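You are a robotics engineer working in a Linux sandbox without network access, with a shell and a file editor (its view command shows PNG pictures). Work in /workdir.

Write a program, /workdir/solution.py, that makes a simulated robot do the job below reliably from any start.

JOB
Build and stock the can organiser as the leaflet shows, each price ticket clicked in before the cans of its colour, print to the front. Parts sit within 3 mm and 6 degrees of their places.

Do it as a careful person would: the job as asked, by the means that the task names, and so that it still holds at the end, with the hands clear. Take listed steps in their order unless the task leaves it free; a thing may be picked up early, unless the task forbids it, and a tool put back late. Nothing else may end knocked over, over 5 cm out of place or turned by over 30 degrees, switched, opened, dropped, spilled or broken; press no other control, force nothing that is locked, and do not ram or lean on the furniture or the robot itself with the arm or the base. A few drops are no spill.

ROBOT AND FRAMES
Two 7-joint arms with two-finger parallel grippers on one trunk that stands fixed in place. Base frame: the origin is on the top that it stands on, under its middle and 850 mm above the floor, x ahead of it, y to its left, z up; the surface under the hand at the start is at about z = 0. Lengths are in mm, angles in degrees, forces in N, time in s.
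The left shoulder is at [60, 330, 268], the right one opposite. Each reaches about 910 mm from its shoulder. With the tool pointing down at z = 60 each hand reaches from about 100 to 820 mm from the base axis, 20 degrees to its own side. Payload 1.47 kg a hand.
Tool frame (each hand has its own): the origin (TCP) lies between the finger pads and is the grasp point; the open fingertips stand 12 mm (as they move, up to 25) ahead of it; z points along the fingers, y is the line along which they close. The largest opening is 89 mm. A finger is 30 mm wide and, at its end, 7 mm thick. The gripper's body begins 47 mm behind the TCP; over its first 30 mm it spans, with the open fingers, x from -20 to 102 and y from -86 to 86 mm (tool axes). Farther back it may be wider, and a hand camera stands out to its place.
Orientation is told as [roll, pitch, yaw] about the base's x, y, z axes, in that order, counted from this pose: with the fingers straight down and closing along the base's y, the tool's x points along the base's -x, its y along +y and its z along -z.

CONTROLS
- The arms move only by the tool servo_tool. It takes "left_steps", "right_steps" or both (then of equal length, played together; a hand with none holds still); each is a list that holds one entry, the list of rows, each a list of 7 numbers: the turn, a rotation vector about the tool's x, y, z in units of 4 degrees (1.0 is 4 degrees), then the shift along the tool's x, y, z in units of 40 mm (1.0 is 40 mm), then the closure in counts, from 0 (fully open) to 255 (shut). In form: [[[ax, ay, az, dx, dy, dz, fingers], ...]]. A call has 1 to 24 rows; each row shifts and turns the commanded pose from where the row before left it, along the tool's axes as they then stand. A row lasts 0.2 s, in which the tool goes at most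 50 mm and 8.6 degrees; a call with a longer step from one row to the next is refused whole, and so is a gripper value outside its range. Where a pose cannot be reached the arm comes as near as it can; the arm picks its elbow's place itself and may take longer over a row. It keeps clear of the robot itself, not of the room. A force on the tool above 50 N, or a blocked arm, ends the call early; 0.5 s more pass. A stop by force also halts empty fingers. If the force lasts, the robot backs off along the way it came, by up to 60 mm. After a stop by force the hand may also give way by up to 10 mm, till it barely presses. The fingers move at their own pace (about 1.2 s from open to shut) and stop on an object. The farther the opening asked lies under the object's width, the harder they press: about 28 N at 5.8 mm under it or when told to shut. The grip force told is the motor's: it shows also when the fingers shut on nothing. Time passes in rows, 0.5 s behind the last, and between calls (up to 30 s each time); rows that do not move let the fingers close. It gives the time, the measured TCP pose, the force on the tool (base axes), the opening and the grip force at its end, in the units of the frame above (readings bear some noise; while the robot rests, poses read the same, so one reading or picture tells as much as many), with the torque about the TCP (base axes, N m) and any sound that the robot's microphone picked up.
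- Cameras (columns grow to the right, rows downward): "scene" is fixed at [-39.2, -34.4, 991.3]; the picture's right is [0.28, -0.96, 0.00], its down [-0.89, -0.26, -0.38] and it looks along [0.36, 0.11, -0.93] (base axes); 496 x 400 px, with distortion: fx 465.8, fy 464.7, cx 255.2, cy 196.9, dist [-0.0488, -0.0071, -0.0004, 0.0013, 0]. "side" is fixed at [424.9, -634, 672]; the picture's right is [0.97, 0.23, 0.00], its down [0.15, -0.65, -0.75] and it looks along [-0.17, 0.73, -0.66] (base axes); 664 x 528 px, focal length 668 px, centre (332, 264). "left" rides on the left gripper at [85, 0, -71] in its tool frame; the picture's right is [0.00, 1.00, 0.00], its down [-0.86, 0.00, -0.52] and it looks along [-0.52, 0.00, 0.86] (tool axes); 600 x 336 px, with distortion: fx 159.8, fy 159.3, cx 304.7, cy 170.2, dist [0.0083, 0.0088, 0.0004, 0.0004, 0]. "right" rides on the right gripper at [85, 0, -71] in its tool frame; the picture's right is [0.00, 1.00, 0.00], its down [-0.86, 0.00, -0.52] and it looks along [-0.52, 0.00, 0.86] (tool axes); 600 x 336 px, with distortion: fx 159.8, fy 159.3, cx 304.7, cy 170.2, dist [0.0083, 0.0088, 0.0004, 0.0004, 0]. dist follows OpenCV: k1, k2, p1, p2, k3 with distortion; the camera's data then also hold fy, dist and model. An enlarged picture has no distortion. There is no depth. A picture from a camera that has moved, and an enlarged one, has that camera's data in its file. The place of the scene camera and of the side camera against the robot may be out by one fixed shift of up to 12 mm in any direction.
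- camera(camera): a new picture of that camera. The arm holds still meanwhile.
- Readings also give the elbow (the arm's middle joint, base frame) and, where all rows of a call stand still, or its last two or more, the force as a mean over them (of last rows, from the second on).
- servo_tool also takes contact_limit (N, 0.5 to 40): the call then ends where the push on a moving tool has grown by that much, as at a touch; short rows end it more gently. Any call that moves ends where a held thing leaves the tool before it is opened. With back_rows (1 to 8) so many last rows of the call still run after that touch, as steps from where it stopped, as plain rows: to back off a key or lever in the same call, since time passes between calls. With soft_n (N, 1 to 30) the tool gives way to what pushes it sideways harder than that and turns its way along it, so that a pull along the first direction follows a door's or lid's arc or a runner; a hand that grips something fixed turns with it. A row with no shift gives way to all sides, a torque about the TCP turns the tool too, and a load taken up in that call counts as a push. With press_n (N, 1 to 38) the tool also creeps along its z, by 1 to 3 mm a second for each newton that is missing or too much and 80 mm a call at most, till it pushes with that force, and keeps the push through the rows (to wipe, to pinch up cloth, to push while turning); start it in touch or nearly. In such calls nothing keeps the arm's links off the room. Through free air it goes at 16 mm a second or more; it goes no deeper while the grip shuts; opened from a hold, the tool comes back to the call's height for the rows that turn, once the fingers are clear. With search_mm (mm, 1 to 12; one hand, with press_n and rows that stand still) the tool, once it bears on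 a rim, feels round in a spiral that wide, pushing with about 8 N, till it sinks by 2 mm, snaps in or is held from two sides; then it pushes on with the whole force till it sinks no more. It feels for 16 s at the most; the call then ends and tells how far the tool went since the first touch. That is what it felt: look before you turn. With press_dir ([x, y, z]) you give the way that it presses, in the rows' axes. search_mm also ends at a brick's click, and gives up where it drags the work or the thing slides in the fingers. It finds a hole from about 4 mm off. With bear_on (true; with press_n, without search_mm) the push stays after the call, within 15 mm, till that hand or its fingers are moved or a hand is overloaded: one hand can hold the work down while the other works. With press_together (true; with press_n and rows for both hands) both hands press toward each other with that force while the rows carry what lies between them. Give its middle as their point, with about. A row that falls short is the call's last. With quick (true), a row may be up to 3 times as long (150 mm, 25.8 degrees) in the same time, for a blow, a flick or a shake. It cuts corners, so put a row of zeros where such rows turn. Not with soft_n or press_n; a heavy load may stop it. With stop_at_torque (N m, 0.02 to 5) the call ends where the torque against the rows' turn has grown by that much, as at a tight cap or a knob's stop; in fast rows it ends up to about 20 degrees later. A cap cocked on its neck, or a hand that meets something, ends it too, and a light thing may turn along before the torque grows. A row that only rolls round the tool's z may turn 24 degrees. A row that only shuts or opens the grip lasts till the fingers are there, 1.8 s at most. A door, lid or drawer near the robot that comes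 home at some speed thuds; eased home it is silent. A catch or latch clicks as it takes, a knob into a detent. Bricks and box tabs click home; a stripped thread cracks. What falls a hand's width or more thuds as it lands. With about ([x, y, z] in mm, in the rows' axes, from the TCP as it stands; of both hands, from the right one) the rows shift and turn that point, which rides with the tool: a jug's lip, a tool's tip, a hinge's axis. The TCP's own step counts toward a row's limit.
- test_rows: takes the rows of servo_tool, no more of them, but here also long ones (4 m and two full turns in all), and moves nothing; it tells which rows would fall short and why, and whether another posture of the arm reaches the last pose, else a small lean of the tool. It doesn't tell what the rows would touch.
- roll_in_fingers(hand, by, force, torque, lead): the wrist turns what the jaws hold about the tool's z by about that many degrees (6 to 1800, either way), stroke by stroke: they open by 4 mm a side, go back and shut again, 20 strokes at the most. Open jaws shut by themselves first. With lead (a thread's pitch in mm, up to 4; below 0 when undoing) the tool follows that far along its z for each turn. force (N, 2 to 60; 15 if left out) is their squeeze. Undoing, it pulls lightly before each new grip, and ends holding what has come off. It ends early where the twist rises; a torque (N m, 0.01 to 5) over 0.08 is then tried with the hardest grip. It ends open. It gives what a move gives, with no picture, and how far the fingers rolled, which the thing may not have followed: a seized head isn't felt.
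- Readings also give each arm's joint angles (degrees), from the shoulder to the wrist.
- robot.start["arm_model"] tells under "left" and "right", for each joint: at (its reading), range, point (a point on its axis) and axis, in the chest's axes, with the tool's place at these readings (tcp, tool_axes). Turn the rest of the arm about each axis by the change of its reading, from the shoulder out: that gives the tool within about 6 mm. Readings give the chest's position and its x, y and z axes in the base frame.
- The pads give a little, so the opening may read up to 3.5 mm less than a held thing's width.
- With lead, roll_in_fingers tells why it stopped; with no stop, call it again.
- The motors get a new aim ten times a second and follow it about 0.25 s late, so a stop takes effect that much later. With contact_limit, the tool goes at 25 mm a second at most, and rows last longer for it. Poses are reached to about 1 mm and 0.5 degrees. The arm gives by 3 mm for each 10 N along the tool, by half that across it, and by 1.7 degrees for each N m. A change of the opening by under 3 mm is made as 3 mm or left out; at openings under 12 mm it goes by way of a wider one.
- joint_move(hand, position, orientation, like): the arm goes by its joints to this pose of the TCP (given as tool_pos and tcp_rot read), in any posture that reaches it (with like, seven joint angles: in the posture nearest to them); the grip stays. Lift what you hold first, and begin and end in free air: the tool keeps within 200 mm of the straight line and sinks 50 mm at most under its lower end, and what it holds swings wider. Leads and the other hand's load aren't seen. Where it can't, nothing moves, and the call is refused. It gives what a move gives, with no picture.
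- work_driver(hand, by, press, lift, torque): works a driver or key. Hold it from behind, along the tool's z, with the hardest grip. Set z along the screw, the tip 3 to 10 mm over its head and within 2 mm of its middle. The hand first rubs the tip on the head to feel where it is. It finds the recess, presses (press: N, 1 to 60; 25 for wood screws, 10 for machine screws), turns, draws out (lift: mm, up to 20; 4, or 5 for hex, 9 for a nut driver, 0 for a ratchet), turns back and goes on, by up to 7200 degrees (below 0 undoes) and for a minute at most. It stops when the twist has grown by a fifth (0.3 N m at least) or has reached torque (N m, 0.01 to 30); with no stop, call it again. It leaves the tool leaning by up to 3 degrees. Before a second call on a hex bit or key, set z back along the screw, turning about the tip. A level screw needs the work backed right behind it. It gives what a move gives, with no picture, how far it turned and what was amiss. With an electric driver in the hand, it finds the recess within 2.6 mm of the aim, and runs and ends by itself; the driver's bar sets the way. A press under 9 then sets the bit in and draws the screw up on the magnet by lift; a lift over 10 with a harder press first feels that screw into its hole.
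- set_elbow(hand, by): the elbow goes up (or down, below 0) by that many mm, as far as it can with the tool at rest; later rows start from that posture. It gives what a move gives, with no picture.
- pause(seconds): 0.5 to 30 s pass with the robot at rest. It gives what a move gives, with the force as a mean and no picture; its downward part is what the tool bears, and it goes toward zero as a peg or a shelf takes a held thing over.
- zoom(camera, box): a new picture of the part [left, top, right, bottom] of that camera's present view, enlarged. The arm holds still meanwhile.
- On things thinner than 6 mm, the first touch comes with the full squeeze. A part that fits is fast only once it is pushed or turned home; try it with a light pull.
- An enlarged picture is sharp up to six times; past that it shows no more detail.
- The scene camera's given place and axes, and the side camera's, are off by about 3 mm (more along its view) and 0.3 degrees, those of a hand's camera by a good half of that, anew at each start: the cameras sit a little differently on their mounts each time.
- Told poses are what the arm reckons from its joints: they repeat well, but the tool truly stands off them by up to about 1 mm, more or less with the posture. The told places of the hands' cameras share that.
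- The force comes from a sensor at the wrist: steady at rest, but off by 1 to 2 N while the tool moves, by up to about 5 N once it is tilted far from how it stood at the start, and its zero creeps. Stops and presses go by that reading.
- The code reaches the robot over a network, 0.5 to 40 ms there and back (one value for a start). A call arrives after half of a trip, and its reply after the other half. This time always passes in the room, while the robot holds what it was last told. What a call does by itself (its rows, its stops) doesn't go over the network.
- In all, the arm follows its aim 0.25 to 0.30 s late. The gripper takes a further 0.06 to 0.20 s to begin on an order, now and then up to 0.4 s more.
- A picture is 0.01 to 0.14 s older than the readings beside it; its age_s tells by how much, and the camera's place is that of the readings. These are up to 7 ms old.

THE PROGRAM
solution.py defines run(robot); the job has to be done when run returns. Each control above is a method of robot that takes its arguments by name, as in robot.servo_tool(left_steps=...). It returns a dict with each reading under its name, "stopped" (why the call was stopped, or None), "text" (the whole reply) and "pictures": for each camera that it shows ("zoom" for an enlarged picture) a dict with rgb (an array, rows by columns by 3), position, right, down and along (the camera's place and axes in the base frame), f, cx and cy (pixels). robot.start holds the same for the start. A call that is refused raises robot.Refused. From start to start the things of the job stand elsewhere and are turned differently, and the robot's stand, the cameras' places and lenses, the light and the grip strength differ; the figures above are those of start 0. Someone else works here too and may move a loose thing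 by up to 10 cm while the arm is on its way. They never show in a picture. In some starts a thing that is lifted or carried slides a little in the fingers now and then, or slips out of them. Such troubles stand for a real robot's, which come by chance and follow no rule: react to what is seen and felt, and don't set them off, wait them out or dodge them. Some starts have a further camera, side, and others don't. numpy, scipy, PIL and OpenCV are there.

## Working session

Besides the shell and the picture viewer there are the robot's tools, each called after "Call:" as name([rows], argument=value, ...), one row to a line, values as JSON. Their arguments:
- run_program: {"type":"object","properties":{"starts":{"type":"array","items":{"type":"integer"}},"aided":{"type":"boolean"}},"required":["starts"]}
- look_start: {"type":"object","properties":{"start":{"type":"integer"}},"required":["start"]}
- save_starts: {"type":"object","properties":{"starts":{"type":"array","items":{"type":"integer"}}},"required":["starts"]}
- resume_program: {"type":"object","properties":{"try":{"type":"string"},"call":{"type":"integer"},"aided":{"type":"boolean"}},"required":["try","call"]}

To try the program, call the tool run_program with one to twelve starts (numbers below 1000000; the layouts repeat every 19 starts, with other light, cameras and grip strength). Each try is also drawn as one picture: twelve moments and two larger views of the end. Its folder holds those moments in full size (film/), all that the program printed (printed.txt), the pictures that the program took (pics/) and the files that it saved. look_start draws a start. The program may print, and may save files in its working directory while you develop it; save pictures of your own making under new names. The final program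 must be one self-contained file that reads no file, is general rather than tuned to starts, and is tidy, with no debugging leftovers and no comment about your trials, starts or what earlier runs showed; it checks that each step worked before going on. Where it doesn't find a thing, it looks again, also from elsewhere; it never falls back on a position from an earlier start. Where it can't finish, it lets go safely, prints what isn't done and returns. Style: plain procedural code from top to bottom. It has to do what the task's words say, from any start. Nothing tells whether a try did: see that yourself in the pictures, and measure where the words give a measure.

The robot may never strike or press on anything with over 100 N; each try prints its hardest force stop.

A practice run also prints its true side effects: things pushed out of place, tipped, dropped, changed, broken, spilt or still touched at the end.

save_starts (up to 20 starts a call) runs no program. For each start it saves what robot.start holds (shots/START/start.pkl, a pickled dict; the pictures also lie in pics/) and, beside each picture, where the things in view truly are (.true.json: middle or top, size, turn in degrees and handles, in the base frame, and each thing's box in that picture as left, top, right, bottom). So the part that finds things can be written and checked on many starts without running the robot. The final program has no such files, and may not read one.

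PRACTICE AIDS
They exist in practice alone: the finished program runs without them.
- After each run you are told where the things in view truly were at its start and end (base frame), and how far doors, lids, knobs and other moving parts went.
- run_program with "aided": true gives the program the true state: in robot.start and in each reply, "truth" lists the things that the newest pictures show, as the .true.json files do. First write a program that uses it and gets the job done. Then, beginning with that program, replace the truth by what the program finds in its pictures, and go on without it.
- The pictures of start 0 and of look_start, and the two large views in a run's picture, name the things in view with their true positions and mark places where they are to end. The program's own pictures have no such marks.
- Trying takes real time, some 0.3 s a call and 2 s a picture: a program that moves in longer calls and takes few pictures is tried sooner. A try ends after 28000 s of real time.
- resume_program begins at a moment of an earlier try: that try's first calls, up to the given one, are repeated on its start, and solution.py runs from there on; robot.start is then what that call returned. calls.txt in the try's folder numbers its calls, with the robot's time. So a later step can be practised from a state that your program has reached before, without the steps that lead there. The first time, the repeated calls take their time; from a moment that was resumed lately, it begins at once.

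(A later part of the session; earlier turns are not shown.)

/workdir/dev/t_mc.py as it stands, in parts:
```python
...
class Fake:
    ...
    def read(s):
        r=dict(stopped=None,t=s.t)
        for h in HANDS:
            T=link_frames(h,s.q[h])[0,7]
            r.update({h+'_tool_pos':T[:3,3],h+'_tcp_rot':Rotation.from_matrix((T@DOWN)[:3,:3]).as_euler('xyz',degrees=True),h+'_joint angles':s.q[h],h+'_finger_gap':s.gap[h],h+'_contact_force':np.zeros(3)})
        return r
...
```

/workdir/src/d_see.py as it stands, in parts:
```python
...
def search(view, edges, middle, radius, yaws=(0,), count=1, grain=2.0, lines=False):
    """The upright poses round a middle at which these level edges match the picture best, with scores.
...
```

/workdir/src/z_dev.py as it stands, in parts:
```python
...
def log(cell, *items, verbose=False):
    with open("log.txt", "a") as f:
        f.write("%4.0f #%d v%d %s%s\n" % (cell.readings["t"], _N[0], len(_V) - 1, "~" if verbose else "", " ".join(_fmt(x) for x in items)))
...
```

Call:
run_program(starts=[0,4,7,15,12,18], aided=true)

```text
start 0: the program ran to its end; ended at 2163 s after 1222 calls; force stops 0; side effects: none; picture: runs/032_start0/film.png
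truly, at the start (base frame, mm): organiser base middle [287.0, 57.0, 9.0], turned -89.0 degrees; lane divider middle [355.0, 391.0, 39.0], turned 0.0 degrees; lane divider middle [355.0, 335.0, 39.0], turned 0.0 degrees; lane divider middle [355.0, 279.0, 39.0], turned 0.0 degrees; lane divider middle [355.0, 223.0, 39.0], turned 0.0 degrees; low stop middle [205.0, 379.0, 31.0], turned -90.0 degrees; low stop middle [205.0, 307.0, 31.0], turned -90.0 degrees; low stop middle [205.0, 235.0, 31.0], turned -90.0 degrees; tall stop middle [250.0, 379.0, 49.0], turned -90.0 degrees; tall stop middle [250.0, 307.0, 49.0], turned -90.0 degrees; tall stop middle [250.0, 235.0, 49.0], turned -90.0 degrees; stout can middle [285.0, -274.0, 72.0], turned 4.0 degrees; stout can middle [375.0, -124.0, 72.0], turned -21.0 degrees; pale ale can middle [276.0, -130.0, 72.0], turned 29.0 degrees; pale ale can middle [380.0, -196.0, 72.0], turned 4.0 degrees; pilsner can middle [280.0, -202.0, 72.0], turned 54.0 degrees
truly, at the end (base frame, mm): organiser base middle [287.0, 57.0, 9.0], turned -89.0 degrees; lane divider middle [296.0, -41.0, 41.0], turned -180.0 degrees; lane divider middle [342.0, 434.0, 12.0], turned 0.0 degrees; lane divider middle [294.0, 88.0, 41.0], turned 1.0 degrees; lane divider middle [177.0, 119.0, 17.0], turned 10.0 degrees; low stop middle [233.0, -9.0, 33.0], turned 91.0 degrees; low stop middle [233.0, 56.0, 33.0], turned -89.0 degrees; low stop middle [264.0, 250.0, 18.0], turned -92.0 degrees; tall stop middle [348.0, 58.0, 51.0], turned -89.0 degrees; tall stop middle [349.0, -8.0, 51.0], turned -89.0 degrees; tall stop middle [351.0, 124.0, 51.0], turned -89.0 degrees; stout can middle [284.0, -274.0, 72.0], turned 3.0 degrees; stout can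 middle [376.0, -124.0, 72.0], turned -22.0 degrees; pale ale can middle [276.0, -130.0, 72.0], turned 28.0 degrees; pale ale can middle [380.0, -196.0, 72.0], turned 3.0 degrees; pilsner can middle [280.0, -202.0, 72.0], turned 53.0 degrees
Stopped: 9 the divider does not go into its place
open [9, 18]

start 4: the program ran to its end; ended at 1317 s after 817 calls; force stops 0; side effects: none; picture: runs/032_start4/film.png
truly, at the start (base frame, mm): organiser base middle [259.0, 265.0, 9.0], turned -88.0 degrees; lane divider middle [355.0, 591.0, 39.0], turned 0.0 degrees; lane divider middle [355.0, 535.0, 39.0], turned 0.0 degrees; lane divider middle [355.0, 479.0, 39.0], turned 0.0 degrees; lane divider middle [355.0, 423.0, 39.0], turned 0.0 degrees; low stop middle [205.0, 579.0, 31.0], turned -90.0 degrees; low stop middle [205.0, 507.0, 31.0], turned -90.0 degrees; low stop middle [205.0, 435.0, 31.0], turned -90.0 degrees; tall stop middle [250.0, 579.0, 49.0], turned -90.0 degrees; tall stop middle [250.0, 507.0, 49.0], turned -90.0 degrees; tall stop middle [250.0, 435.0, 49.0], turned -90.0 degrees; stout can middle [280.0, -79.0, 72.0], turned 0.0 degrees; stout can middle [364.0, 76.0, 72.0], turned -8.0 degrees; pale ale can middle [280.0, 65.0, 72.0], turned 25.0 degrees; pale ale can middle [380.0, -7.0, 72.0], turned 0.0 degrees; pilsner can middle [280.0, -7.0, 72.0], turned 50.0 degrees
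truly, at the end (base frame, mm): organiser base middle [329.0, 264.0, 9.0], turned -88.0 degrees; lane divider middle [339.0, 165.0, 41.0], turned -179.0 degrees; lane divider middle [337.0, 229.0, 41.0], turned 2.0 degrees; lane divider middle [335.0, 297.0, 41.0], turned 2.0 degrees; lane divider middle [334.0, 363.0, 41.0], turned 2.0 degrees; low stop middle [277.0, 197.0, 33.0], turned -88.0 degrees; low stop middle [275.0, 262.0, 33.0], turned 92.0 degrees; low stop middle [273.0, 328.0, 33.0], turned 92.0 degrees; tall stop middle [391.0, 265.0, 51.0], turned -88.0 degrees; tall stop middle [389.0, 199.0, 51.0], turned -88.0 degrees; tall stop middle [146.0, 452.0, 10.0], turned 177.0 degrees; stout can middle [280.0, -79.0, 72.0], turned 0.0 degrees; stout can middle [364.0, 76.0, 72.0], turned -7.0 degrees; pale ale can middle [280.0, 65.0, 72.0], turned 25.0 degrees; pale ale can middle [380.0, -7.0, 72.0], turned 0.0 degrees; pilsner can middle [280.0, -7.0, 72.0], turned 50.0 degrees
Stopped: 17 no hand can bring a orange ticket to its place
open [2, 17]

start 7: the program ran to its end; ended at 770 s after 518 calls; force stops 0; side effects: none; picture: runs/032_start7/film.png
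truly, at the start (base frame, mm): organiser base middle [316.0, 103.0, 9.0], turned -87.0 degrees; lane divider middle [358.0, 447.0, 39.0], turned 2.0 degrees; lane divider middle [360.0, 391.0, 39.0], turned 2.0 degrees; lane divider middle [362.0, 335.0, 39.0], turned 2.0 degrees; lane divider middle [365.0, 279.0, 39.0], turned 2.0 degrees; low stop middle [208.0, 429.0, 31.0], turned -88.0 degrees; low stop middle [211.0, 357.0, 31.0], turned -88.0 degrees; low stop middle [214.0, 285.0, 31.0], turned -88.0 degrees; tall stop middle [253.0, 431.0, 49.0], turned -88.0 degrees; tall stop middle [256.0, 359.0, 49.0], turned -88.0 degrees; tall stop middle [259.0, 287.0, 49.0], turned -88.0 degrees; stout can middle [280.0, -229.0, 72.0], turned 0.0 degrees; stout can middle [370.0, -77.0, 72.0], turned 81.0 degrees; pale ale can middle [272.0, -69.0, 72.0], turned -31.0 degrees; pale ale can middle [380.0, -157.0, 72.0], turned 0.0 degrees; pilsner can middle [280.0, -157.0, 72.0], turned 50.0 degrees
truly, at the end (base frame, mm): organiser base middle [315.0, 103.0, 9.0], turned -87.0 degrees; lane divider middle [329.0, 2.0, 41.0], turned 3.0 degrees; lane divider middle [319.0, 202.0, 41.0], turned -177.0 degrees; lane divider middle [321.0, 139.0, 41.0], turned -177.0 degrees; lane divider middle [327.0, 103.0, 58.0], turned 2.0 degrees; low stop middle [264.0, 35.0, 33.0], turned 93.0 degrees; low stop middle [261.0, 101.0, 33.0], turned -88.0 degrees; low stop middle [258.0, 166.0, 33.0], turned 93.0 degrees; tall stop middle [381.0, 106.0, 51.0], turned -87.0 degrees; tall stop middle [381.0, 39.0, 51.0], turned -87.0 degrees; tall stop middle [370.0, 172.0, 51.0], turned -87.0 degrees; stout can middle [280.0, -229.0, 72.0], turned 0.0 degrees; stout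 can middle [370.0, -77.0, 72.0], turned 81.0 degrees; pale ale can middle [272.0, -69.0, 72.0], turned -31.0 degrees; pale ale can middle [380.0, -157.0, 72.0], turned 0.0 degrees; pilsner can middle [280.0, -157.0, 72.0], turned 50.0 degrees
Stopped: 17 no hand can bring a orange ticket to its place
open [17]

start 15: the program ran to its end; ended at 1023 s after 674 calls; force stops 2, the hardest at 60 N; side effects: none; picture: runs/032_start15/film.png
truly, at the start (base frame, mm): organiser base middle [357.0, 263.0, 9.0], turned -91.0 degrees; lane divider middle [396.0, 597.0, 39.0], turned 1.0 degrees; lane divider middle [397.0, 541.0, 39.0], turned 1.0 degrees; lane divider middle [399.0, 485.0, 39.0], turned 1.0 degrees; lane divider middle [400.0, 429.0, 39.0], turned 1.0 degrees; low stop middle [246.0, 582.0, 31.0], turned -89.0 degrees; low stop middle [248.0, 510.0, 31.0], turned -89.0 degrees; low stop middle [250.0, 438.0, 31.0], turned -89.0 degrees; tall stop middle [291.0, 583.0, 49.0], turned -89.0 degrees; tall stop middle [293.0, 511.0, 49.0], turned -89.0 degrees; tall stop middle [295.0, 439.0, 49.0], turned -89.0 degrees; stout can middle [324.0, -71.0, 72.0], turned -5.0 degrees; stout can middle [435.0, 64.0, 72.0], turned -30.0 degrees; pale ale can middle [335.0, 72.0, 72.0], turned 20.0 degrees; pale ale can middle [429.0, -7.0, 72.0], turned -5.0 degrees; pilsner can middle [330.0, 1.0, 72.0], turned 45.0 degrees
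truly, at the end (base frame, mm): organiser base middle [356.0, 263.0, 9.0], turned -91.0 degrees; lane divider middle [363.0, 164.0, 41.0], turned -1.0 degrees; lane divider middle [364.0, 230.0, 41.0], turned 179.0 degrees; lane divider middle [365.0, 296.0, 41.0], turned -1.0 degrees; lane divider middle [366.0, 362.0, 41.0], turned -1.0 degrees; low stop middle [301.0, 198.0, 33.0], turned -92.0 degrees; low stop middle [303.0, 264.0, 33.0], turned -91.0 degrees; low stop middle [232.0, 656.0, 2.0], turned -164.0 degrees; tall stop middle [419.0, 262.0, 51.0], turned -91.0 degrees; tall stop middle [417.0, 195.0, 51.0], turned -91.0 degrees; tall stop middle [420.0, 328.0, 51.0], turned 89.0 degrees; stout can middle [324.0, -71.0, 72.0], turned -5.0 degrees; stout can middle [435.0, 65.0, 72.0], turned -30.0 degrees; pale ale can middle [335.0, 73.0, 72.0], turned 20.0 degrees; pale ale can middle [429.0, -7.0, 72.0], turned -5.0 degrees; pilsner can middle [330.0, 1.0, 72.0], turned 45.0 degrees
open [5]

start 12: the program ran to its end; ended at 1531 s after 858 calls; force stops 0; side effects: lane back3 on the floor; lane ticket black is still touched; picture: runs/032_start12/film.png
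truly, at the start (base frame, mm): organiser base middle [322.0, 221.0, 9.0], turned 3.0 degrees; lane divider middle [349.0, 548.0, 39.0], turned 0.0 degrees; lane divider middle [349.0, 492.0, 39.0], turned 0.0 degrees; lane divider middle [349.0, 436.0, 39.0], turned 0.0 degrees; lane divider middle [349.0, 380.0, 39.0], turned 0.0 degrees; low stop middle [199.0, 536.0, 31.0], turned -90.0 degrees; low stop middle [199.0, 464.0, 31.0], turned -90.0 degrees; low stop middle [199.0, 392.0, 31.0], turned -90.0 degrees; tall stop middle [244.0, 536.0, 49.0], turned -90.0 degrees; tall stop middle [244.0, 464.0, 49.0], turned -90.0 degrees; tall stop middle [244.0, 392.0, 49.0], turned -90.0 degrees; stout can middle [280.0, -129.0, 72.0], turned 0.0 degrees; stout can middle [373.0, 30.0, 72.0], turned -72.0 degrees; pale ale can middle [280.0, 15.0, 72.0], turned 25.0 degrees; pale ale can middle [380.0, -57.0, 72.0], turned 0.0 degrees; pilsner can middle [280.0, -57.0, 72.0], turned 50.0 degrees
truly, at the end (base frame, mm): organiser base middle [303.0, 216.0, 9.0], turned 8.0 degrees; lane divider middle [400.0, 238.0, 41.0], turned -82.0 degrees; lane divider middle [189.0, 189.0, 19.0], turned -132.0 degrees; lane divider middle [267.0, 219.0, 41.0], turned -82.0 degrees; lane divider middle [295.0, 173.0, 81.0], turned -25.0 degrees; low stop middle [376.0, 173.0, 33.0], turned -172.0 degrees; low stop middle [311.0, 165.0, 33.0], turned -172.0 degrees; low stop middle [246.0, 153.0, 33.0], turned 8.0 degrees; tall stop middle [294.0, 278.0, 51.0], turned -172.0 degrees; tall stop middle [360.0, 287.0, 51.0], turned -172.0 degrees; tall stop middle [192.0, 876.0, -848.0], turned 75.0 degrees; stout can middle [280.0, -129.0, 72.0], turned 0.0 degrees; stout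 can middle [373.0, 30.0, 72.0], turned -72.0 degrees; pale ale can middle [280.0, 15.0, 72.0], turned 25.0 degrees; pale ale can middle [380.0, -57.0, 72.0], turned 0.0 degrees; pilsner can middle [280.0, -57.0, 72.0], turned 50.0 degrees
Stopped: 2 no hand can bring a red tall stop to its place
Stopped: 16 the base was not found
open [2, 16, 18]

start 18: the program ran to its end; ended at 1404 s after 728 calls; force stops 0; side effects: none; picture: runs/032_start18/film.png
truly, at the start (base frame, mm): organiser base middle [233.0, 45.0, 9.0], turned 167.0 degrees; lane divider middle [363.0, 394.0, 39.0], turned -5.0 degrees; lane divider middle [358.0, 339.0, 39.0], turned -5.0 degrees; lane divider middle [353.0, 283.0, 39.0], turned -5.0 degrees; lane divider middle [348.0, 227.0, 39.0], turned -5.0 degrees; low stop middle [213.0, 396.0, 31.0], turned -95.0 degrees; low stop middle [206.0, 324.0, 31.0], turned -95.0 degrees; low stop middle [200.0, 252.0, 31.0], turned -95.0 degrees; tall stop middle [258.0, 392.0, 49.0], turned -95.0 degrees; tall stop middle [251.0, 320.0, 49.0], turned -95.0 degrees; tall stop middle [245.0, 248.0, 49.0], turned -95.0 degrees; stout can middle [278.0, -274.0, 72.0], turned -2.0 degrees; stout can middle [383.0, -134.0, 72.0], turned -27.0 degrees; pale ale can middle [283.0, -130.0, 72.0], turned 23.0 degrees; pale ale can middle [381.0, -205.0, 72.0], turned -2.0 degrees; pilsner can middle [281.0, -202.0, 72.0], turned 48.0 degrees
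truly, at the end (base frame, mm): organiser base middle [232.0, 45.0, 9.0], turned 167.0 degrees; lane divider middle [134.0, 59.0, 41.0], turned -103.0 degrees; lane divider middle [361.0, -49.0, 2.0], turned -103.0 degrees; lane divider middle [265.0, 29.0, 41.0], turned -103.0 degrees; lane divider middle [236.0, 60.0, 45.0], turned -103.0 degrees; low stop middle [180.0, 113.0, 33.0], turned -13.0 degrees; low stop middle [308.0, 84.0, 33.0], turned 167.0 degrees; low stop middle [245.0, 100.0, 33.0], turned 167.0 degrees; tall stop middle [218.0, -15.0, 51.0], turned -13.0 degrees; tall stop middle [154.0, -1.0, 51.0], turned -13.0 degrees; tall stop middle [262.0, 312.0, 18.0], turned 107.0 degrees; stout can middle [266.0, -301.0, 72.0], turned -1.0 degrees; stout can middle [368.0, -159.0, 72.0], turned -26.0 degrees; pale ale can middle [268.0, -157.0, 72.0], turned 24.0 degrees; pale ale can middle [367.0, -231.0, 72.0], turned -1.0 degrees; pilsner can middle [269.0, -228.0, 72.0], turned 48.0 degrees
Stopped: 2 no hand can bring the tall stop to its place
Stopped: 9 no hand can bring a white divider to its place
open [2, 9, 17]
```

```bash
cd /workdir && cat > dev/sum2.py <<'E'
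import sys,re
for d in sys.argv[1:]:
    print('==',d)
    for l in open(f'/workdir/runs/{d}/log.txt').read().splitlines():
        if re.search(r' ~|base spotted|confirm|calibration|correction|rack (right|left)|  load|  check|   slide|meeting|hand-over opt|  taker|inspect|  carrier|  seen <|  down -?[012]\.\d+ 0',l): continue
        if re.search(r' lean (0|-?\d+) cost \S+ None',l): l=re.sub(r' lean.*','',l)
        l=re.sub(r' +',' ',l); l=re.sub(r'\((\d\.\d\d ?){5,}\)','',l); l=re.sub(r'^ ?\d+ ','',l)
        if 'drag path' in l: l=re.sub(r'\(\(0 0\).*(\(-?\d+ -?\d+\))\)',r'->\1',l)
        m=re.search(r'spotted.*> (0\.\d+)',l)
        if m and float(m.group(1))<0.48: print('x%s'%m.group(1),end=' '); continue
        print(l[:150])
E
python3 dev/sum2.py 032_start0 | awk 'NR<=95'
```

```text
== 032_start0
#69 v26 0 tall stop red right
#97 v30 1 tall stop red right
#120 v34 2 tall stop red right
#135 v35 FORCED DROP gap <253.9 199.1 32.0|-72.4>
#135 v35 SLIPPED OUT ()
#135 v35 LOST tall stop red <250.4 234.3 16.0|-90.1> (253.8 199.0 141.3) ()
#154 v39 spotted tall stop red <241.8 192.2 20.5|-57.0> 0.92 tilt 90.0 true d(-0.50 -0.50 -0.50) yaw 0 tilt 89 
#154 v39 2 tall stop red left lean (fallen 15.0 1 52 9.3 11) cost 53.0 None
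#160 v40 reached -2.4 (1.0 0.60 1.1)
#164 v40 NO DELIVERY None
#176 v40 HANDED OVER True
#186 v42 down 10.5 0 (-0.40 0.30 0.70) ()
#188 v42 caught False (7.8 0.80 0.00) (-0.30 0.10 0.10)
#190 v42 pressed {'press_n': 12, 'search_mm': 4} (350.9 120.4 91.0) (-1.0 0.50 1.0) ()
#194 v43 3 low stop green right
#215 v47 4 low stop green right
#236 v51 5 low stop green right
#251 v52 FORCED DROP gap <254.6 193.7 32.0|-93.7>
#251 v52 SLIPPED OUT ()
#251 v52 LOST low stop green <205.3 235.9 16.0|-90.1> (254.6 193.8 141.1) ()
#269 v56 spotted low stop green <250.8 185.4 19.9|-93.1> 0.96 tilt 90.9 true d(0.20 -0.20 -0.70) yaw 0 tilt 90 
#269 v56 5 low stop green left lean (fallen 0.00 1 52 8.2 26) cost 43.0 None
#275 v57 reached -2.1 (-0.70 1.0 3.4)
#279 v57 NO DELIVERY None
#291 v57 HANDED OVER True
#306 v60 6 divider white left
#333 v64 7 divider white left
#354 v68 8 divider white left
#375 v72 9 divider white left
#389 v73 FORCED DROP base <271.8 111.9 113.0|-17.5>
#389 v73 SLIPPED OUT ()
#389 v73 LOST divider white <355.5 223.0 16.0|-0.3> (271.3 112.0 222.5) ()
#401 v77 spotted divider white <312.0 24.9 18.7|0.2> 0.63 tilt 0.60 true d(-17.2 0.00 -0.20) yaw 0 tilt 0 
#401 v77 9 divider white left
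#412 v79 base <286.2 57.4 18.0|0.1> moved (0.55 0.21) 0.41
#420 v82 base <286.0 57.8 18.0|0.4> moved (0.76 0.10) 0.44
#431 v86 base <286.3 57.6 18.0|0.2> moved (0.47 0.02) 0.42
#439 v89 base <286.1 57.9 18.0|0.4> moved (0.82 0.13) 0.44
#450 v93 base <286.5 57.7 18.0|0.1> moved (0.10 0.03) 0.43
#458 v96 base <286.3 57.8 18.0|0.4> moved (0.79 0.15) 0.44
#469 v100 base <286.1 57.4 18.0|0.2> moved (0.50 0.07) 0.41
#477 v103 base <286.1 57.8 18.0|0.4> moved (0.92 0.05) 0.45
#488 v107 base <286.4 57.7 18.0|0.1> moved (0.23 0.00) 0.43
#493 v109 TROUBLE 9 the divider does not go into its place
#500 v109 16 ticket blue left
#518 v110 FORCED DROP stand <112.9 86.0 14.0|-76.5>
#518 v110 SLIPPED OUT ()
#518 v110 LOST ticket blue <195.6 -135.0 16.0|-86.7> (112.8 86.1 159.2) ()
#530 v114 spotted ticket blue <122.6 91.5 4.9|-91.3> 0.74 tilt 90.2 
#530 v114 16 ticket blue right lean (fallen 15.0 1 47.8 9.7 19) cost 46.9 None
#542 v115 reached -2.7 (-0.60 0.10 0.50)
#546 v115 NO DELIVERY None
#558 v115 HANDED OVER True
#572 v118 17 ticket orange left
#579 v119 FELL SHORT <199.6 -279.6 164.4|3.2> <199.3 -279.1 57.9|3.3>
#579 v119 GRIP FAILED None <199.6 -279.6 164.4|3.2> 59.2
#580 v119 17 ticket orange left lean (fallen 25.0 0 7.4 3.8 15) cost 54.7 None
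#589 v120 NO DELIVERY <195.6 -135.0 16.0|-86.7>
#596 v121 17 ticket orange left
#608 v123 base <286.6 57.2 18.0|0.2> moved (0.74 0.05) 0.52
#612 v124 down 43.1 0 (-0.60 0.90 0.10) ()
#614 v124 caught False (7.7 -0.60 0.90) (-0.60 1.2 -0.10)
#616 v124 pressed {'press_n': 12, 'search_mm': 4} (202.3 48.0 95.2) (-1.8 -1.0 10.2) ()
#618 v124 caught True (1.8 1.5 -1.9) (-0.70 0.90 1.1)
#620 v124 pressed {'press_n': 14} (202.3 45.1 94.5) (-3.1 -1.3 14.9) ()
#621 v124 pressed {'press_n': 22} (202.4 41.1 93.5) (-3.1 -2.3 21.6) ()
#622 v124 pressed {'press_n': 32} (202.2 37.3 91.5) (-5.5 -6.6 30.1) ()
#632 v126 down 37.1 0 (-1.2 1.2 2.9) ()
#634 v126 caught False (6.5 0.70 -0.60) (-0.60 1.3 -0.10)
#636 v126 pressed {'press_n': 12, 'search_mm': 4} (195.1 56.4 95.4) (-2.5 0.80 8.5) ()
#638 v126 caught False (6.9 0.90 -1.2) (-1.2 1.0 6.1)
#642 v126 down 35.7 5 (-1.1 1.0 0.10) ()
#644 v126 caught False (7.3 -0.30 0.80) (-0.90 1.1 -0.30)
#646 v126 pressed {'press_n': 12, 'search_mm': 4} (199.2 46.1 65.3) (-2.9 0.70 7.8) ()
#648 v126 caught False (6.8 2.6 -1.5) (-1.1 1.0 -0.50)
#652 v126 down 4.6 -5 (-0.60 1.6 0.60) ()
#653 v126 pressed {'press_n': 10} (200.1 63.9 64.6) (1.0 3.9 8.3) ()
#654 v126 pressed {'press_n': 14} (200.4 63.9 64.4) (1.3 6.5 13.9) ()
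#655 v126 pressed {'press_n': 22} (202.8 63.8 61.7) (7.5 10.8 21.0) ()
#656 v126 pressed {'press_n': 32} (199.6 60.8 45.3) (-0.90 2.4 12.1) ()
#662 v127 seen None 0.35 False False true d(26.6 -0.70 5.0) yaw 0 tilt 0
#664 v128 base <286.2 57.2 18.0|0.2> moved (0.27 0.08) 0.41
#675 v132 LOST ticket orange <206.8 57.6 18.0|-89.9> (206.8 57.6 18.0) ()
#687 v136 spotted ticket orange <193.5 64.1 23.1|-89.7> 0.84 tilt 92.7 true d(29.5 -8.1 10.4) yaw 0 tilt 0 
#687 v136 OUT OF ITS PLACE
#687 v136 17 ticket orange left lean (fallen 15.0 1 47.8 8.6 16) cost 47.0 None
#693 v137 reached -5.8 (-1.8 1.8 3.1)
#697 v137 NO DELIVERY None
#710 v137 HANDED OVER True
#716 v138 base <287.3 57.3 18.0|0.4> moved (0.66 0.33) 0.59
#721 v139 pressed {'press_n': 10} (203.2 56.9 62.7) (-5.7 -7.4 12.7) (snap)
#726 v140 18 ticket black left
#745 v142 base <286.1 57.2 18.0|0.2> moved (1.3 0.18) 0.57
#749 v143 down 14.0 0 (-0.40 1.0 0.60) ()
```

```bash
cd /workdir && python3 dev/sum2.py 032_start0 | tail -n +96 | cut -c1-130 | head -24; python3 dev/sum2.py 032_start4 | cut -c1-140 | head -120
```

```text
#751 v143 caught False (7.2 -0.50 0.00) (-0.10 0.90 -0.10)
#753 v143 pressed {'press_n': 12, 'search_mm': 4} (201.5 120.2 74.6) (1.7 1.5 5.8) ()
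#755 v143 caught False (5.2 1.7 -2.5) (-1.4 0.20 4.1)
#759 v143 down 13.9 5 (-0.20 1.2 1.2) ()
#761 v143 caught False (7.4 -1.2 -0.10) (-0.10 0.60 0.10)
#763 v143 pressed {'press_n': 12, 'search_mm': 4} (199.9 117.5 73.9) (1.0 2.7 6.7) ()
#765 v143 caught True (1.5 0.70 -2.5) (0.10 0.70 0.70)
#767 v143 pressed {'press_n': 14} (200.8 116.6 73.8) (-0.30 2.6 11.8) ()
#768 v143 pressed {'press_n': 22} (201.9 116.0 73.1) (0.20 6.8 20.9) ()
#769 v143 pressed {'press_n': 32} (205.5 113.5 68.1) (6.6 5.8 26.1) ()
#775 v144 seen None 0.13 False False true d(25.2 -2.9 -8.0) yaw -81 tilt 90
#777 v145 base <286.2 57.2 18.0|0.3> moved (0.18 0.06) 0.53
#777 v145 LOST ticket black <205.9 122.9 18.0|-89.7> (205.9 122.9 18.0) ()
x0.46 #802 v153 spotted ticket black <216.7 97.0 29.8|175.4> 0.49 tilt 90.7 true d(13.4 13.1 -9.7) yaw 13 tilt 90 
#802 v153 OUT OF ITS PLACE
#802 v153 18 ticket black right lean (fallen 18.4 2 47.8 4.4 8) cost 57.1 None
#811 v154 seen None 0.33 False False true d(13.4 13.1 -9.7) yaw 13 tilt 90
#811 v154 LOST ticket black <216.7 97.0 29.8|175.4> None ()
x0.43 #844 v163 spotted ticket black <214.6 136.3 13.8|5.9> 0.54 tilt 97.0 true d(16.7 -6.4 7.4) yaw 3 tilt 90 
#844 v163 drag path ->(-72 0) (right 0.00)
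#844 v163 18 ticket black right lean drag cost 2.6 None
#853 v164 seen None 0.36 False False true d(16.7 -6.4 7.4) yaw 3 tilt 90
#853 v164 LOST ticket black <214.6 136.3 13.8|5.9> None ()
x0.47 #886 v173 spotted ticket black <214.4 136.9 14.9|8.3> 0.53 tilt 98.7 true d(16.7 -7.1 6.6) yaw 0 tilt 90 
== 032_start4
#63 v21 0 tall stop red left
#80 v24 down 10.0 0 (0.30 0.00 -0.20) ()
#82 v24 caught False (7.2 0.40 -0.20) (0.20 0.50 -0.60)
#84 v24 pressed {'press_n': 12, 'search_mm': 4} (321.0 265.8 88.6) (-0.40 0.10 0.80) ()
#88 v25 1 tall stop red left
#109 v29 2 tall stop red left
#124 v30 FORCED DROP front <180.1 519.4 30.0|-96.2>
#124 v30 SLIPPED OUT ()
#124 v30 LOST tall stop red <251.7 433.6 16.0|-90.1> (180.8 519.4 138.7) ()
#137 v34 spotted tall stop red <162.3 484.1 11.7|-0.3> 0.79 tilt 90.1 true d(-1.2 0.40 0.30) yaw 0 tilt 90 
#137 v34 drag path ->(-36 0) (left 20.0)
#137 v34 2 tall stop red left lean drag cost 2.1 None
#144 v35 on the part -0.10 (0.20 0.30 1.2)
#145 v35 dragged (-36.4 -0.10 -12.5) (-0.20 0.30 -0.30)
#146 v35 LOST tall stop red <161.2 481.7 11.2|-0.2> (124.7 444.1 -1.4) ()
#162 v39 spotted tall stop red <159.6 484.6 12.1|-0.3> 0.69 tilt 90.2 true d(-1.5 -0.10 -1.0) yaw 0 tilt 90 
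#162 v39 drag path ->(-36 0) (left 20.0)
#162 v39 2 tall stop red left lean drag cost 15.6 None
#168 v40 on the part -0.14 (-0.40 0.10 0.80)
#169 v40 dragged (-35.6 0.50 -13.0) (-0.10 0.10 0.30)
#170 v40 LOST tall stop red <159.4 482.6 11.4|-0.1> (123.8 445.6 -1.6) ()
#185 v44 spotted tall stop red <156.9 485.6 11.8|-0.3> 0.70 tilt 90.2 true d(-1.8 -0.10 -0.70) yaw 0 tilt 90 
#185 v44 drag path ->(-36 0) (left 20.0)
#185 v44 2 tall stop red left lean drag cost 15.2 None
#192 v45 on the part 0.06 (-0.10 0.40 0.90)
#193 v45 dragged (-35.2 0.10 -11.5) (-0.10 0.30 0.20)
#194 v45 LOST tall stop red <156.6 483.4 11.0|-0.1> (121.4 446.0 -0.54) ()
#209 v49 spotted tall stop red <154.8 485.9 11.3|-0.2> 0.81 tilt 90.0 true d(-1.7 -0.40 -1.3) yaw 0 tilt 90 
#209 v49 drag path ->(-36 0) (left 20.0)
#209 v49 2 tall stop red left lean drag cost 5.1 None
#215 v50 on the part 0.08 (0.40 0.50 1.0)
#216 v50 dragged (-32.9 0.50 -10.8) (0.30 0.40 0.00)
#217 v50 LOST tall stop red <154.5 484.7 10.9|-0.3> (121.5 447.7 0.09) ()
#232 v54 spotted tall stop red <154.7 486.1 11.5|-0.2> 0.82 tilt 90.1 true d(-1.5 -0.60 -1.5) yaw 0 tilt 90 
#232 v54 drag path ->(-36 0) (left 20.0)
#232 v54 2 tall stop red left lean drag cost 1.6 None
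#238 v55 on the part -1.9 (0.20 0.40 1.1)
#239 v55 dragged (-35.8 -0.10 -12.6) (-0.30 0.50 1.6)
#240 v55 LOST tall stop red <153.3 483.8 11.7|-0.2> (117.4 446.2 -0.87) ()
#255 v59 spotted tall stop red <155.2 486.1 11.0|-0.2> 0.75 tilt 90.1 true d(-2.1 -0.60 -1.0) yaw 0 tilt 90 
#255 v59 drag path ->(-36 0) (left 20.0)
#255 v59 2 tall stop red left lean drag cost 1.9 None
#261 v60 on the part -0.10 (0.20 0.40 0.90)
#262 v60 dragged (-35.7 0.60 -12.6) (0.10 0.80 2.3)
#263 v60 LOST tall stop red <155.0 484.8 11.2|-0.2> (119.2 447.9 -1.4) ()
#278 v64 spotted tall stop red <154.8 486.2 11.0|-0.2> 0.87 tilt 89.9 true d(-1.7 -0.70 -1.1) yaw 0 tilt 90 
#278 v64 drag path ->(-36 0) (left 20.0)
#278 v64 2 tall stop red left lean drag cost 1.7 None
#284 v65 on the part -1.1 (0.20 0.80 0.70)
#285 v65 dragged (-35.9 -0.30 -12.0) (-0.20 0.80 -0.30)
#286 v65 LOST tall stop red <153.8 484.2 11.5|-0.1> (117.8 446.4 -0.43) ()
#301 v69 spotted tall stop red <154.8 486.2 11.1|-0.2> 0.84 tilt 90.0 true d(-1.7 -0.70 -1.1) yaw 0 tilt 90 
#301 v69 drag path ->(-36 0) (left 20.0)
#301 v69 2 tall stop red left lean drag cost 2.0 None
#307 v70 on the part -0.50 (-0.10 1.0 1.1)
#308 v70 dragged (-36.3 -0.30 -12.8) (-0.60 0.90 3.4)
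#309 v70 LOST tall stop red <154.2 484.7 11.3|-0.1> (117.8 446.9 -1.5) ()
#324 v74 spotted tall stop red <154.7 486.1 10.9|-0.2> 0.78 tilt 90.1 true d(-1.6 -0.60 -0.90) yaw 0 tilt 90 
#324 v74 drag path ->(-36 0) (left 20.0)
#324 v74 2 tall stop red left lean drag cost 3.0 None
#332 v75 on the part 0.07 (-0.10 0.50 0.90)
#333 v75 dragged (-35.3 0.80 -12.1) (0.60 1.0 4.0)
#334 v75 LOST tall stop red <154.1 486.3 10.6|-0.0> (118.8 449.6 -1.5) ()
#351 v79 spotted tall stop red <154.8 486.1 11.1|-0.2> 0.86 tilt 90.0 true d(-1.7 -0.60 -1.1) yaw 0 tilt 90 
#351 v79 drag path ->(-36 0) (left 20.0)
#351 v79 2 tall stop red left lean drag cost 2.5 None
#357 v80 on the part 0.13 (0.10 0.70 -0.30)
#358 v80 dragged (-36.3 0.30 -12.8) (0.20 0.60 0.60)
#359 v80 LOST tall stop red <154.5 484.4 11.2|-0.2> (118.1 447.2 -1.6) ()
#374 v84 spotted tall stop red <154.7 486.1 11.0|-0.2> 0.78 tilt 90.1 true d(-1.7 -0.60 -1.0) yaw 0 tilt 90 
#374 v84 drag path ->(-36 0) (left 20.0)
#374 v84 2 tall stop red left lean drag cost 0.77 None
#379 v85 on the part -0.07 (-0.30 0.20 1.0)
#380 v85 dragged (-35.6 0.10 -11.6) (0.00 0.30 -0.20)
#381 v85 LOST tall stop red <154.9 485.8 10.6|-0.1> (119.3 448.4 -1.1) ()
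#394 v89 spotted tall stop red <154.7 486.2 11.4|-0.2> 0.82 tilt 90.1 true d(-1.6 -0.70 -1.3) yaw 0 tilt 90 
#394 v89 3 low stop green left
#415 v93 4 low stop green left
#447 v98 slid (71.7 -1.1 0.00) (-13.0 1.9 4.8)
#454 v100 RIGHTING 0
#458 v100 pushed (-11.3 -0.43 0.40) (0.10 0.70 -0.10)
#463 v101 5 low stop green left
#478 v102 FORCED DROP gap <268.1 387.3 32.0|-109.8>
#478 v102 SLIPPED OUT ()
#478 v102 LOST low stop green <206.8 433.2 16.0|-90.2> (267.4 387.2 141.2) ()
#490 v106 spotted low stop green <268.5 385.7 18.4|64.8> 0.73 tilt 85.6 true d(-2.1 1.5 0.40) yaw 0 tilt 89 
#490 v106 drag path ->(-36 36) (left 0.00)
#490 v106 5 low stop green left lean drag cost 7.2 None
#496 v107 on the part 0.61 (0.40 0.20 0.80)
#497 v107 dragged (-36.5 36.3 -1.8) (-0.10 -1.5 6.1)
#498 v107 LOST low stop green <267.3 384.8 17.7|64.7> (248.9 412.7 17.4) ()
#511 v111 spotted low stop green <233.3 422.0 17.4|64.8> 0.70 tilt 89.4 true d(-1.9 0.40 0.40) yaw 0 tilt 90 
#511 v111 5 low stop green left lean (fallen 0.00 2 52 7.6 22) cost 54.8 None
#518 v112 reached -2.4 (0.10 1.1 -0.30)
#522 v112 NO DELIVERY None
#535 v112 HANDED OVER True
#538 v112 NO DELIVERY None
#550 v112 HANDED OVER True
#562 v114 down 10.2 0 (-0.70 0.70 0.30) ()
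#564 v114 caught False (7.5 0.20 -0.50) (-0.30 0.90 -0.70)
#566 v114 pressed {'press_n': 12, 'search_mm': 4} (272.6 329.1 53.9) (-0.80 1.3 0.30) ()
#570 v115 6 divider white left
#588 v118 down 7.6 0 (-0.90 2.3 -1.0) ()
#590 v118 caught False (-6.8 -0.90 0.50) (-0.40 1.2 -0.90)
#592 v118 pressed {'press_n': 12, 'search_mm': 4} (339.2 164.5 69.1) (-0.70 1.2 -0.20) ()
#596 v119 7 divider white left
#617 v123 8 divider white left
#637 v127 9 divider white left
#651 v128 FORCED DROP outer <379.6 599.1 30.0|-12.7>
#651 v128 SLIPPED OUT ()
#651 v128 LOST divider white <357.0 422.1 16.0|-0.1> (379.7 599.8 139.0) ()
#661 v131 spotted divider white <403.3 617.1 18.4|179.6> 0.86 tilt 107.8 true d(-2.4 -0.60 -0.50) yaw 0 tilt 107 
#661 v131 drag path ->(0 -72) (left 0.00)
#661 v131 9 divider white left lean drag cost 17.9 None
#667 v132 on the part 1.2 (-0.90 2.1 1.1)
#668 v132 dragged (-0.40 -70.8 -2.8) (-1.2 4.9 6.1)
#669 v132 LOST divider white <402.4 616.9 18.2|179.7> (402.2 572.3 7.0) ()
#682 v136 spotted divider white <405.6 574.9 19.2|-179.0> 0.94 tilt 91.6 true d(-2.2 0.60 -0.50) yaw 0 tilt 90 
#682 v136 9 divider white left lean (fallen 0.00 1 55 11.6 10) cost 41.1 None
```

```bash
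cd /workdir && sed -i "s/  down -?\[012\]/  pressed|  caught|SLIPPED|NO DELIV|LOST|  down -?[012]/" dev/sum2.py && sed -i "s/        print(l\[:150\])/        if re.match(r'#\\\\d+ v\\\\d+ \\\\d+ \\\\w+ (stop )?\\\\w+ \\\\w+\$',l): print('['+l.split()[2]+']',end=' '); continue\n        print(l[:135])/" dev/sum2.py && python3 dev/sum2.py 032_start4 | tail -n 22; python3 dev/sum2.py 032_start7 032_start15
```

```text
#497 v107 dragged (-36.5 36.3 -1.8) (-0.10 -1.5 6.1)
#511 v111 spotted low stop green <233.3 422.0 17.4|64.8> 0.70 tilt 89.4 true d(-1.9 0.40 0.40) yaw 0 tilt 90 
#511 v111 5 low stop green left lean (fallen 0.00 2 52 7.6 22) cost 54.8 None
#518 v112 reached -2.4 (0.10 1.1 -0.30)
#535 v112 HANDED OVER True
#550 v112 HANDED OVER True
#562 v114 down 10.2 0 (-0.70 0.70 0.30) ()
[6] #588 v118 down 7.6 0 (-0.90 2.3 -1.0) ()
[7] [8] [9] #651 v128 FORCED DROP outer <379.6 599.1 30.0|-12.7>
#661 v131 spotted divider white <403.3 617.1 18.4|179.6> 0.86 tilt 107.8 true d(-2.4 -0.60 -0.50) yaw 0 tilt 107 
#661 v131 drag path ->(0 -72) (left 0.00)
#661 v131 9 divider white left lean drag cost 17.9 None
#667 v132 on the part 1.2 (-0.90 2.1 1.1)
#668 v132 dragged (-0.40 -70.8 -2.8) (-1.2 4.9 6.1)
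#682 v136 spotted divider white <405.6 574.9 19.2|-179.0> 0.94 tilt 91.6 true d(-2.2 0.60 -0.50) yaw 0 tilt 90 
#682 v136 9 divider white left lean (fallen 0.00 1 55 11.6 10) cost 41.1 None
#689 v137 reached -2.4 (-0.80 1.5 1.5)
#706 v137 HANDED OVER True
[16] [17] #764 v145 FORCED DROP base <329.7 271.3 113.0|-86.7>
#784 v149 spotted ticket orange <288.9 259.9 23.1|91.3> 0.72 tilt 82.9 true d(-23.8 1.9 8.7) yaw 0 tilt 0 
#784 v149 TROUBLE 17 no hand can bring a orange ticket to its place
[18] #817 v153 end 2785.4
== 032_start7
[0] [1] #103 v30 RIGHTING 1
#107 v30 pushed (11.0 0.74 0.20) (-0.20 0.20 0.20)
[2] #133 v32 FORCED DROP stand <74.6 73.8 14.0|-71.3>
#152 v36 spotted tall stop red <58.6 130.2 3.2|-66.6> 0.91 tilt 90.3 true d(-0.80 0.70 -1.1) yaw 0 tilt 90 
#152 v36 2 tall stop red right lean (fallen 0.00 1 52 9.6 22) cost 41.7 None
#165 v37 reached -0.57 (0.10 1.0 1.9)
#180 v37 HANDED OVER True
[3] [4] [5] #259 v49 FORCED DROP front <192.3 260.2 30.0|-79.7>
#279 v53 spotted low stop green <187.8 226.0 14.6|-90.7> 0.85 tilt 103.8 true d(-0.20 0.10 -0.10) yaw 0 tilt 102 
#279 v53 5 low stop green right lean (fallen 12.3 1 52 9.2 25) cost 40.3 None
#292 v54 reached -2.4 (0.60 -0.60 5.2)
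#307 v54 HANDED OVER True
[6] [7] [8] #382 v68 down 7.9 0 (-0.40 1.3 -0.50) ()
[9] #404 v70 FORCED DROP base <346.5 116.1 113.0|11.7>
#416 v74 spotted divider white <311.7 63.7 17.6|2.7> 0.48 tilt 2.7 true d(15.3 4.0 0.90) yaw 0 tilt 5 
[9] #427 v76 base <315.5 103.4 18.0|3.2> moved (0.88 0.25) 0.44
#435 v79 base <315.7 104.4 18.0|2.9> moved (0.73 0.04) 0.53
[16] [17] #481 v86 FORCED DROP base <357.2 53.8 113.0|-67.3>
#493 v90 spotted ticket orange <312.4 38.2 23.4|-1.3> 0.83 tilt 92.9 
#493 v90 TROUBLE 17 no hand can bring a orange ticket to its place
[18] #518 v94 end 1679.8
== 032_start15
[0] [1] [2] #112 v25 FORCED DROP stand <121.3 -99.8 14.0|34.0>
#132 v29 spotted tall stop red <122.2 -102.8 3.6|33.3> 0.92 tilt 90.2 true d(-0.10 -0.10 -1.4) yaw 0 tilt 90 
#132 v29 2 tall stop red left lean (fallen 0.00 1 52 10.0 10) cost 41.0 None
#146 v30 reached -1.9 (0.00 0.50 1.0)
#161 v30 HANDED OVER True
[3] [4] [5] #241 v42 FORCED DROP outer <251.7 619.4 30.0|-102.2>
#252 v45 spotted low stop green <232.1 634.5 2.5|-165.8> 0.82 tilt 92.3 true d(0.50 -1.1 0.10) yaw 0 tilt 90 
#252 v45 5 low stop green left lean (fallen 15.0 1 52 5.5 5) cost 56.2 None
#258 v46 reached -1.1 (0.10 0.20 1.2)
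#260 v46 STOP servo_tool stopped in row 1 (left hand): the held thing left the tool; the commanded pose is now the measured one
#260 v46 GRIP FAILED -1.1 <234.1 630.2 27.8|-75.7> 43.3
#262 v46 5 low stop green left lean (fallen 15.0 1 52 5.1 4) cost 56.9 None
#265 v47 seen None 0.16 False False true d(4.8 1.6 0.10) yaw 2 tilt 90
#276 v50 spotted low stop green <237.7 637.5 1.2|-162.2> 0.88 tilt 91.3 true d(-0.10 -0.80 1.2) yaw 0 tilt 90 
#276 v50 5 low stop green left lean (fallen 15.0 1 52 5.4 1) cost 56.0 None
#282 v51 reached -0.29 (0.30 -0.30 1.1)
#284 v51 GRIP FAILED -0.29 <239.2 633.6 28.1|-72.3> 41.3
#286 v51 5 low stop green left lean (fallen 15.0 1 52 4.6 1) cost 58.0 None
#289 v52 seen None 0.11 False False true d(4.8 1.8 0.80) yaw 3 tilt 90
#300 v55 spotted low stop green <242.0 640.6 2.0|-158.1> 0.93 tilt 90.6 true d(0.50 -0.50 0.20) yaw 0 tilt 90 
#300 v55 5 low stop green left lean (fallen 15.0 1 52 5.9 5) cost 55.2 None
#306 v56 reached -0.87 (-0.80 -0.50 2.3)
#308 v56 GRIP FAILED -0.87 <242.9 636.1 27.6|-68.0> 44.1
#310 v56 5 low stop green left lean (fallen 15.0 1 52 5.5 5) cost 56.4 None
#313 v57 seen None 0.21 False False true d(-2.9 -1.3 0.30) yaw -3 tilt 90
#324 v60 spotted low stop green <237.3 639.8 1.6|-160.8> 0.84 tilt 89.5 true d(0.60 -1.0 0.30) yaw -1 tilt 90 
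#324 v60 5 low stop green left lean (fallen 15.0 1 52 3.3 4) cost 60.5 None
#330 v61 reached -1.1 (-0.20 0.00 0.70)
#332 v61 STOP servo_tool stopped in row 1 (left hand): the held thing left the tool; the commanded pose is now the measured one
#332 v61 GRIP FAILED -1.1 <239.4 636.1 27.8|-70.6> 43.3
#334 v61 5 low stop green left lean (fallen 15.0 1 52 2.7 4) cost 63.0 None
#334 v61 NO WAY left (-58.9 -19.6 4.4 156.3 -18.6 35.8 -110.9) (161.3 23.7 143.4 154.5 -40.0 43.2 -95.4)
#334 v61 5 low stop green left lean (fallen 15.0 1 52 2.7 4) cost 63.6 None
#337 v62 seen None 0.21 False False true d(-2.7 -1.2 0.20) yaw -4 tilt 90
#348 v65 spotted low stop green <233.0 640.3 0.8|-164.3> 0.92 tilt 91.1 true d(0.00 -1.8 1.5) yaw 0 tilt 90 
#348 v65 5 low stop green left lean (fallen 15.0 1 52 0.65 1) cost 70.1 None
#354 v66 reached 0.10 (0.10 0.20 1.9)
#356 v66 STOP servo_tool stopped in row 1 (left hand): the held thing left the tool; the commanded pose is now the measured one
#356 v66 GRIP FAILED 0.10 <233.6 635.7 28.1|-74.1> 41.7
#358 v66 5 low stop green left lean (fallen 15.0 1 52 7.6 2) cost 56.0 None
#368 v67 reached 1.7 (-1.6 -2.7 11.3)
#369 v67 STOP servo_tool stopped in row 1 (left hand): the held thing left the tool; the commanded pose is now the measured one
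#370 v67 STOP servo_tool stopped in row 1 (left hand): the held thing left the tool; the commanded pose is now the measured one
#370 v67 GRIP FAILED 1.7 <236.3 635.6 27.0|-74.2> 44.5
[6] #391 v70 down 7.8 0 (-0.10 0.60 -0.10) ()
[7] [8] [9] #455 v80 FORCED DROP outer <426.8 609.4 30.0|7.8>
#465 v83 spotted divider white <411.9 620.5 18.6|177.5> 0.89 tilt 107.4 true d(0.10 -0.90 0.10) yaw 0 tilt 107 
#465 v83 drag path ->(0 -72) (left 0.00)
#465 v83 9 divider white left lean drag cost 9.6 None
#471 v84 on the part 1.8 (0.10 1.3 1.2)
#472 v84 dragged (0.20 -71.4 -3.4) (-1.0 4.4 6.8)
#486 v88 spotted divider white <416.0 591.2 19.5|179.0> 0.97 tilt 91.0 true d(-0.30 0.30 -1.2) yaw 0 tilt 90 
#486 v88 9 divider white left lean (fallen 0.00 1 55 1.7 10) cost 52.3 None
#491 v89 STOP servo_tool stopped in row 4 (left hand): the force on the tool passed its limit at 60 N (the readings are from after the 
#491 v89 reached 63.2 (-0.30 0.20 0.20)
#491 v89 GRIP FAILED 63.2 <416.3 619.0 101.9|-1.2> 66.3
#492 v89 9 divider white left lean (fallen 0.00 1 55 1.4 10) cost 53.0 None
#497 v90 STOP servo_tool stopped in row 4 (left hand): the force on the tool passed its limit at 56 N (the readings are from after the 
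#497 v90 reached 63.5 (0.10 -0.20 0.70)
#497 v90 GRIP FAILED 63.5 <416.8 619.6 101.8|179.0> 66.3
#498 v90 9 divider white left lean (fallen 0.00 1 55 0.95 8) cost 54.7 None
#504 v91 reached -1.5 (-0.20 0.60 0.10)
#522 v91 HANDED OVER True
#535 v91 HANDED OVER True
#546 v93 down 9.8 0 (0.40 0.50 0.70) ()
[16] [17] #591 v99 FORCED DROP stand <142.4 94.1 14.0|-3.5>
#603 v103 spotted ticket orange <139.5 115.4 5.1|39.5> 0.86 tilt 93.6 
#603 v103 17 ticket orange left lean (fallen 15.0 1 47.8 9.1 27) cost 46.2 None
#609 v104 reached -1.6 (0.70 1.6 1.6)
#626 v104 HANDED OVER True
#636 v106 down 3.5 0 (-0.20 -0.20 0.60) ()
[18] #674 v111 end 2076.3
```

```bash
cd /workdir && python3 dev/sum2.py 032_start12 032_start18 | cut -c1-135 | head -90
```

```text
== 032_start12
[0] [1] [2] #108 v26 HEARD thud
#110 v26 FORCED DROP outer <245.5 584.4 30.0|-88.9>
x0.45 x0.35 x0.31 x0.46 x0.20 x0.31 x0.36 x0.40 x0.19 x0.38 x0.44 x0.32 x0.42 x0.15 x0.30 x0.46 x0.39 x0.33 x0.33 x0.41 #355 v98 spotte
#355 v98 drag path ->(-72 180) None
#355 v98 drag path ->(-36 180) None
#355 v98 drag path ->(-108 180) None
#355 v98 drag path ->(-144 144) None
#355 v98 drag path ->(-144 180) None
#355 v98 drag path ->(-144 108) None
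#355 v98 drag path ->(-180 144) None
#355 v98 drag path ->(-180 180) None
#355 v98 drag path ->(-180 216) None
#355 v98 drag path ->(-216 144) None
#355 v98 drag path ->(-216 180) None
#355 v98 drag path ->(-216 216) None
#355 v98 drag path ->(-180 252) None
#355 v98 drag path ->(-216 252) None
#355 v98 drag path ->(-216 108) None
#355 v98 drag path ->(-252 144) None
#355 v98 drag path ->(-252 180) None
#355 v98 drag path ->(-252 108) None
#355 v98 drag path ->(-252 216) None
#355 v98 drag path ->(-252 252) None
#355 v98 drag path ->(-180 288) None
#355 v98 drag path ->(-216 288) None
#355 v98 drag path ->(-252 288) None
#355 v98 drag path ->(-216 72) None
#355 v98 drag path ->(-252 72) None
#355 v98 drag path ->(-180 72) None
#355 v98 drag path ->(-288 144) None
#355 v98 drag path ->(-288 180) None
#355 v98 drag path ->(-288 108) None
#355 v98 drag path ->(-288 216) None
#355 v98 drag path ->(-288 252) None
#355 v98 drag path ->(-288 288) None
#355 v98 drag path ->(-216 36) None
#355 v98 drag path ->(-252 36) None
#355 v98 drag path ->(-216 0) None
#355 v98 drag path ->(-252 0) None
#355 v98 drag path ->(-288 0) None
#355 v98 drag path ->(-180 0) None
#355 v98 drag path ->(-216 -36) None
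#355 v98 drag path ->(-252 -36) None
#355 v98 drag path ->(-288 -36) None
#355 v98 drag path ->(-216 -72) None
#355 v98 drag path ->(-252 -72) None
#355 v98 drag path ->(-288 -72) None
#355 v98 drag path ->(-180 -72) None
#355 v98 drag path ->(-216 -108) None
#355 v98 drag path ->(-180 -108) None
#355 v98 drag path ->(-252 -108) None
#355 v98 drag path ->(-288 -108) None
#355 v98 drag path ->(-252 -144) None
#355 v98 drag path ->(-288 -144) None
#355 v98 drag path ->(-72 180) None
#355 v98 drag path ->(-36 180) None
#355 v98 drag path ->(-108 180) None
#355 v98 drag path ->(-144 144) None
#355 v98 drag path ->(-144 180) None
#355 v98 drag path ->(-144 108) None
#355 v98 drag path ->(-180 144) None
#355 v98 drag path ->(-180 180) None
#355 v98 drag path ->(-180 216) None
#355 v98 drag path ->(-216 144) None
#355 v98 drag path ->(-216 180) None
#355 v98 drag path ->(-216 216) None
#355 v98 drag path ->(-180 252) None
#355 v98 drag path ->(-216 252) None
#355 v98 drag path ->(-216 108) None
#355 v98 drag path ->(-252 144) None
#355 v98 drag path ->(-252 180) None
#355 v98 drag path ->(-252 108) None
#355 v98 drag path ->(-252 216) None
#355 v98 drag path ->(-252 252) None
#355 v98 drag path ->(-180 288) None
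#355 v98 drag path ->(-216 288) None
#355 v98 drag path ->(-252 288) None
#355 v98 drag path ->(-216 72) None
#355 v98 drag path ->(-252 72) None
#355 v98 drag path ->(-180 72) None
#355 v98 drag path ->(-288 144) None
#355 v98 drag path ->(-288 180) None
#355 v98 drag path ->(-288 108) None
#355 v98 drag path ->(-288 216) None
#355 v98 drag path ->(-288 252) None
#355 v98 drag path ->(-288 288) None
#355 v98 drag path ->(-216 36) None
#355 v98 drag path ->(-252 36) None
#355 v98 drag path ->(-216 0) NoneException ignored on flushing sys.stdout:
BrokenPipeError: [Errno 32] Broken pipe
```

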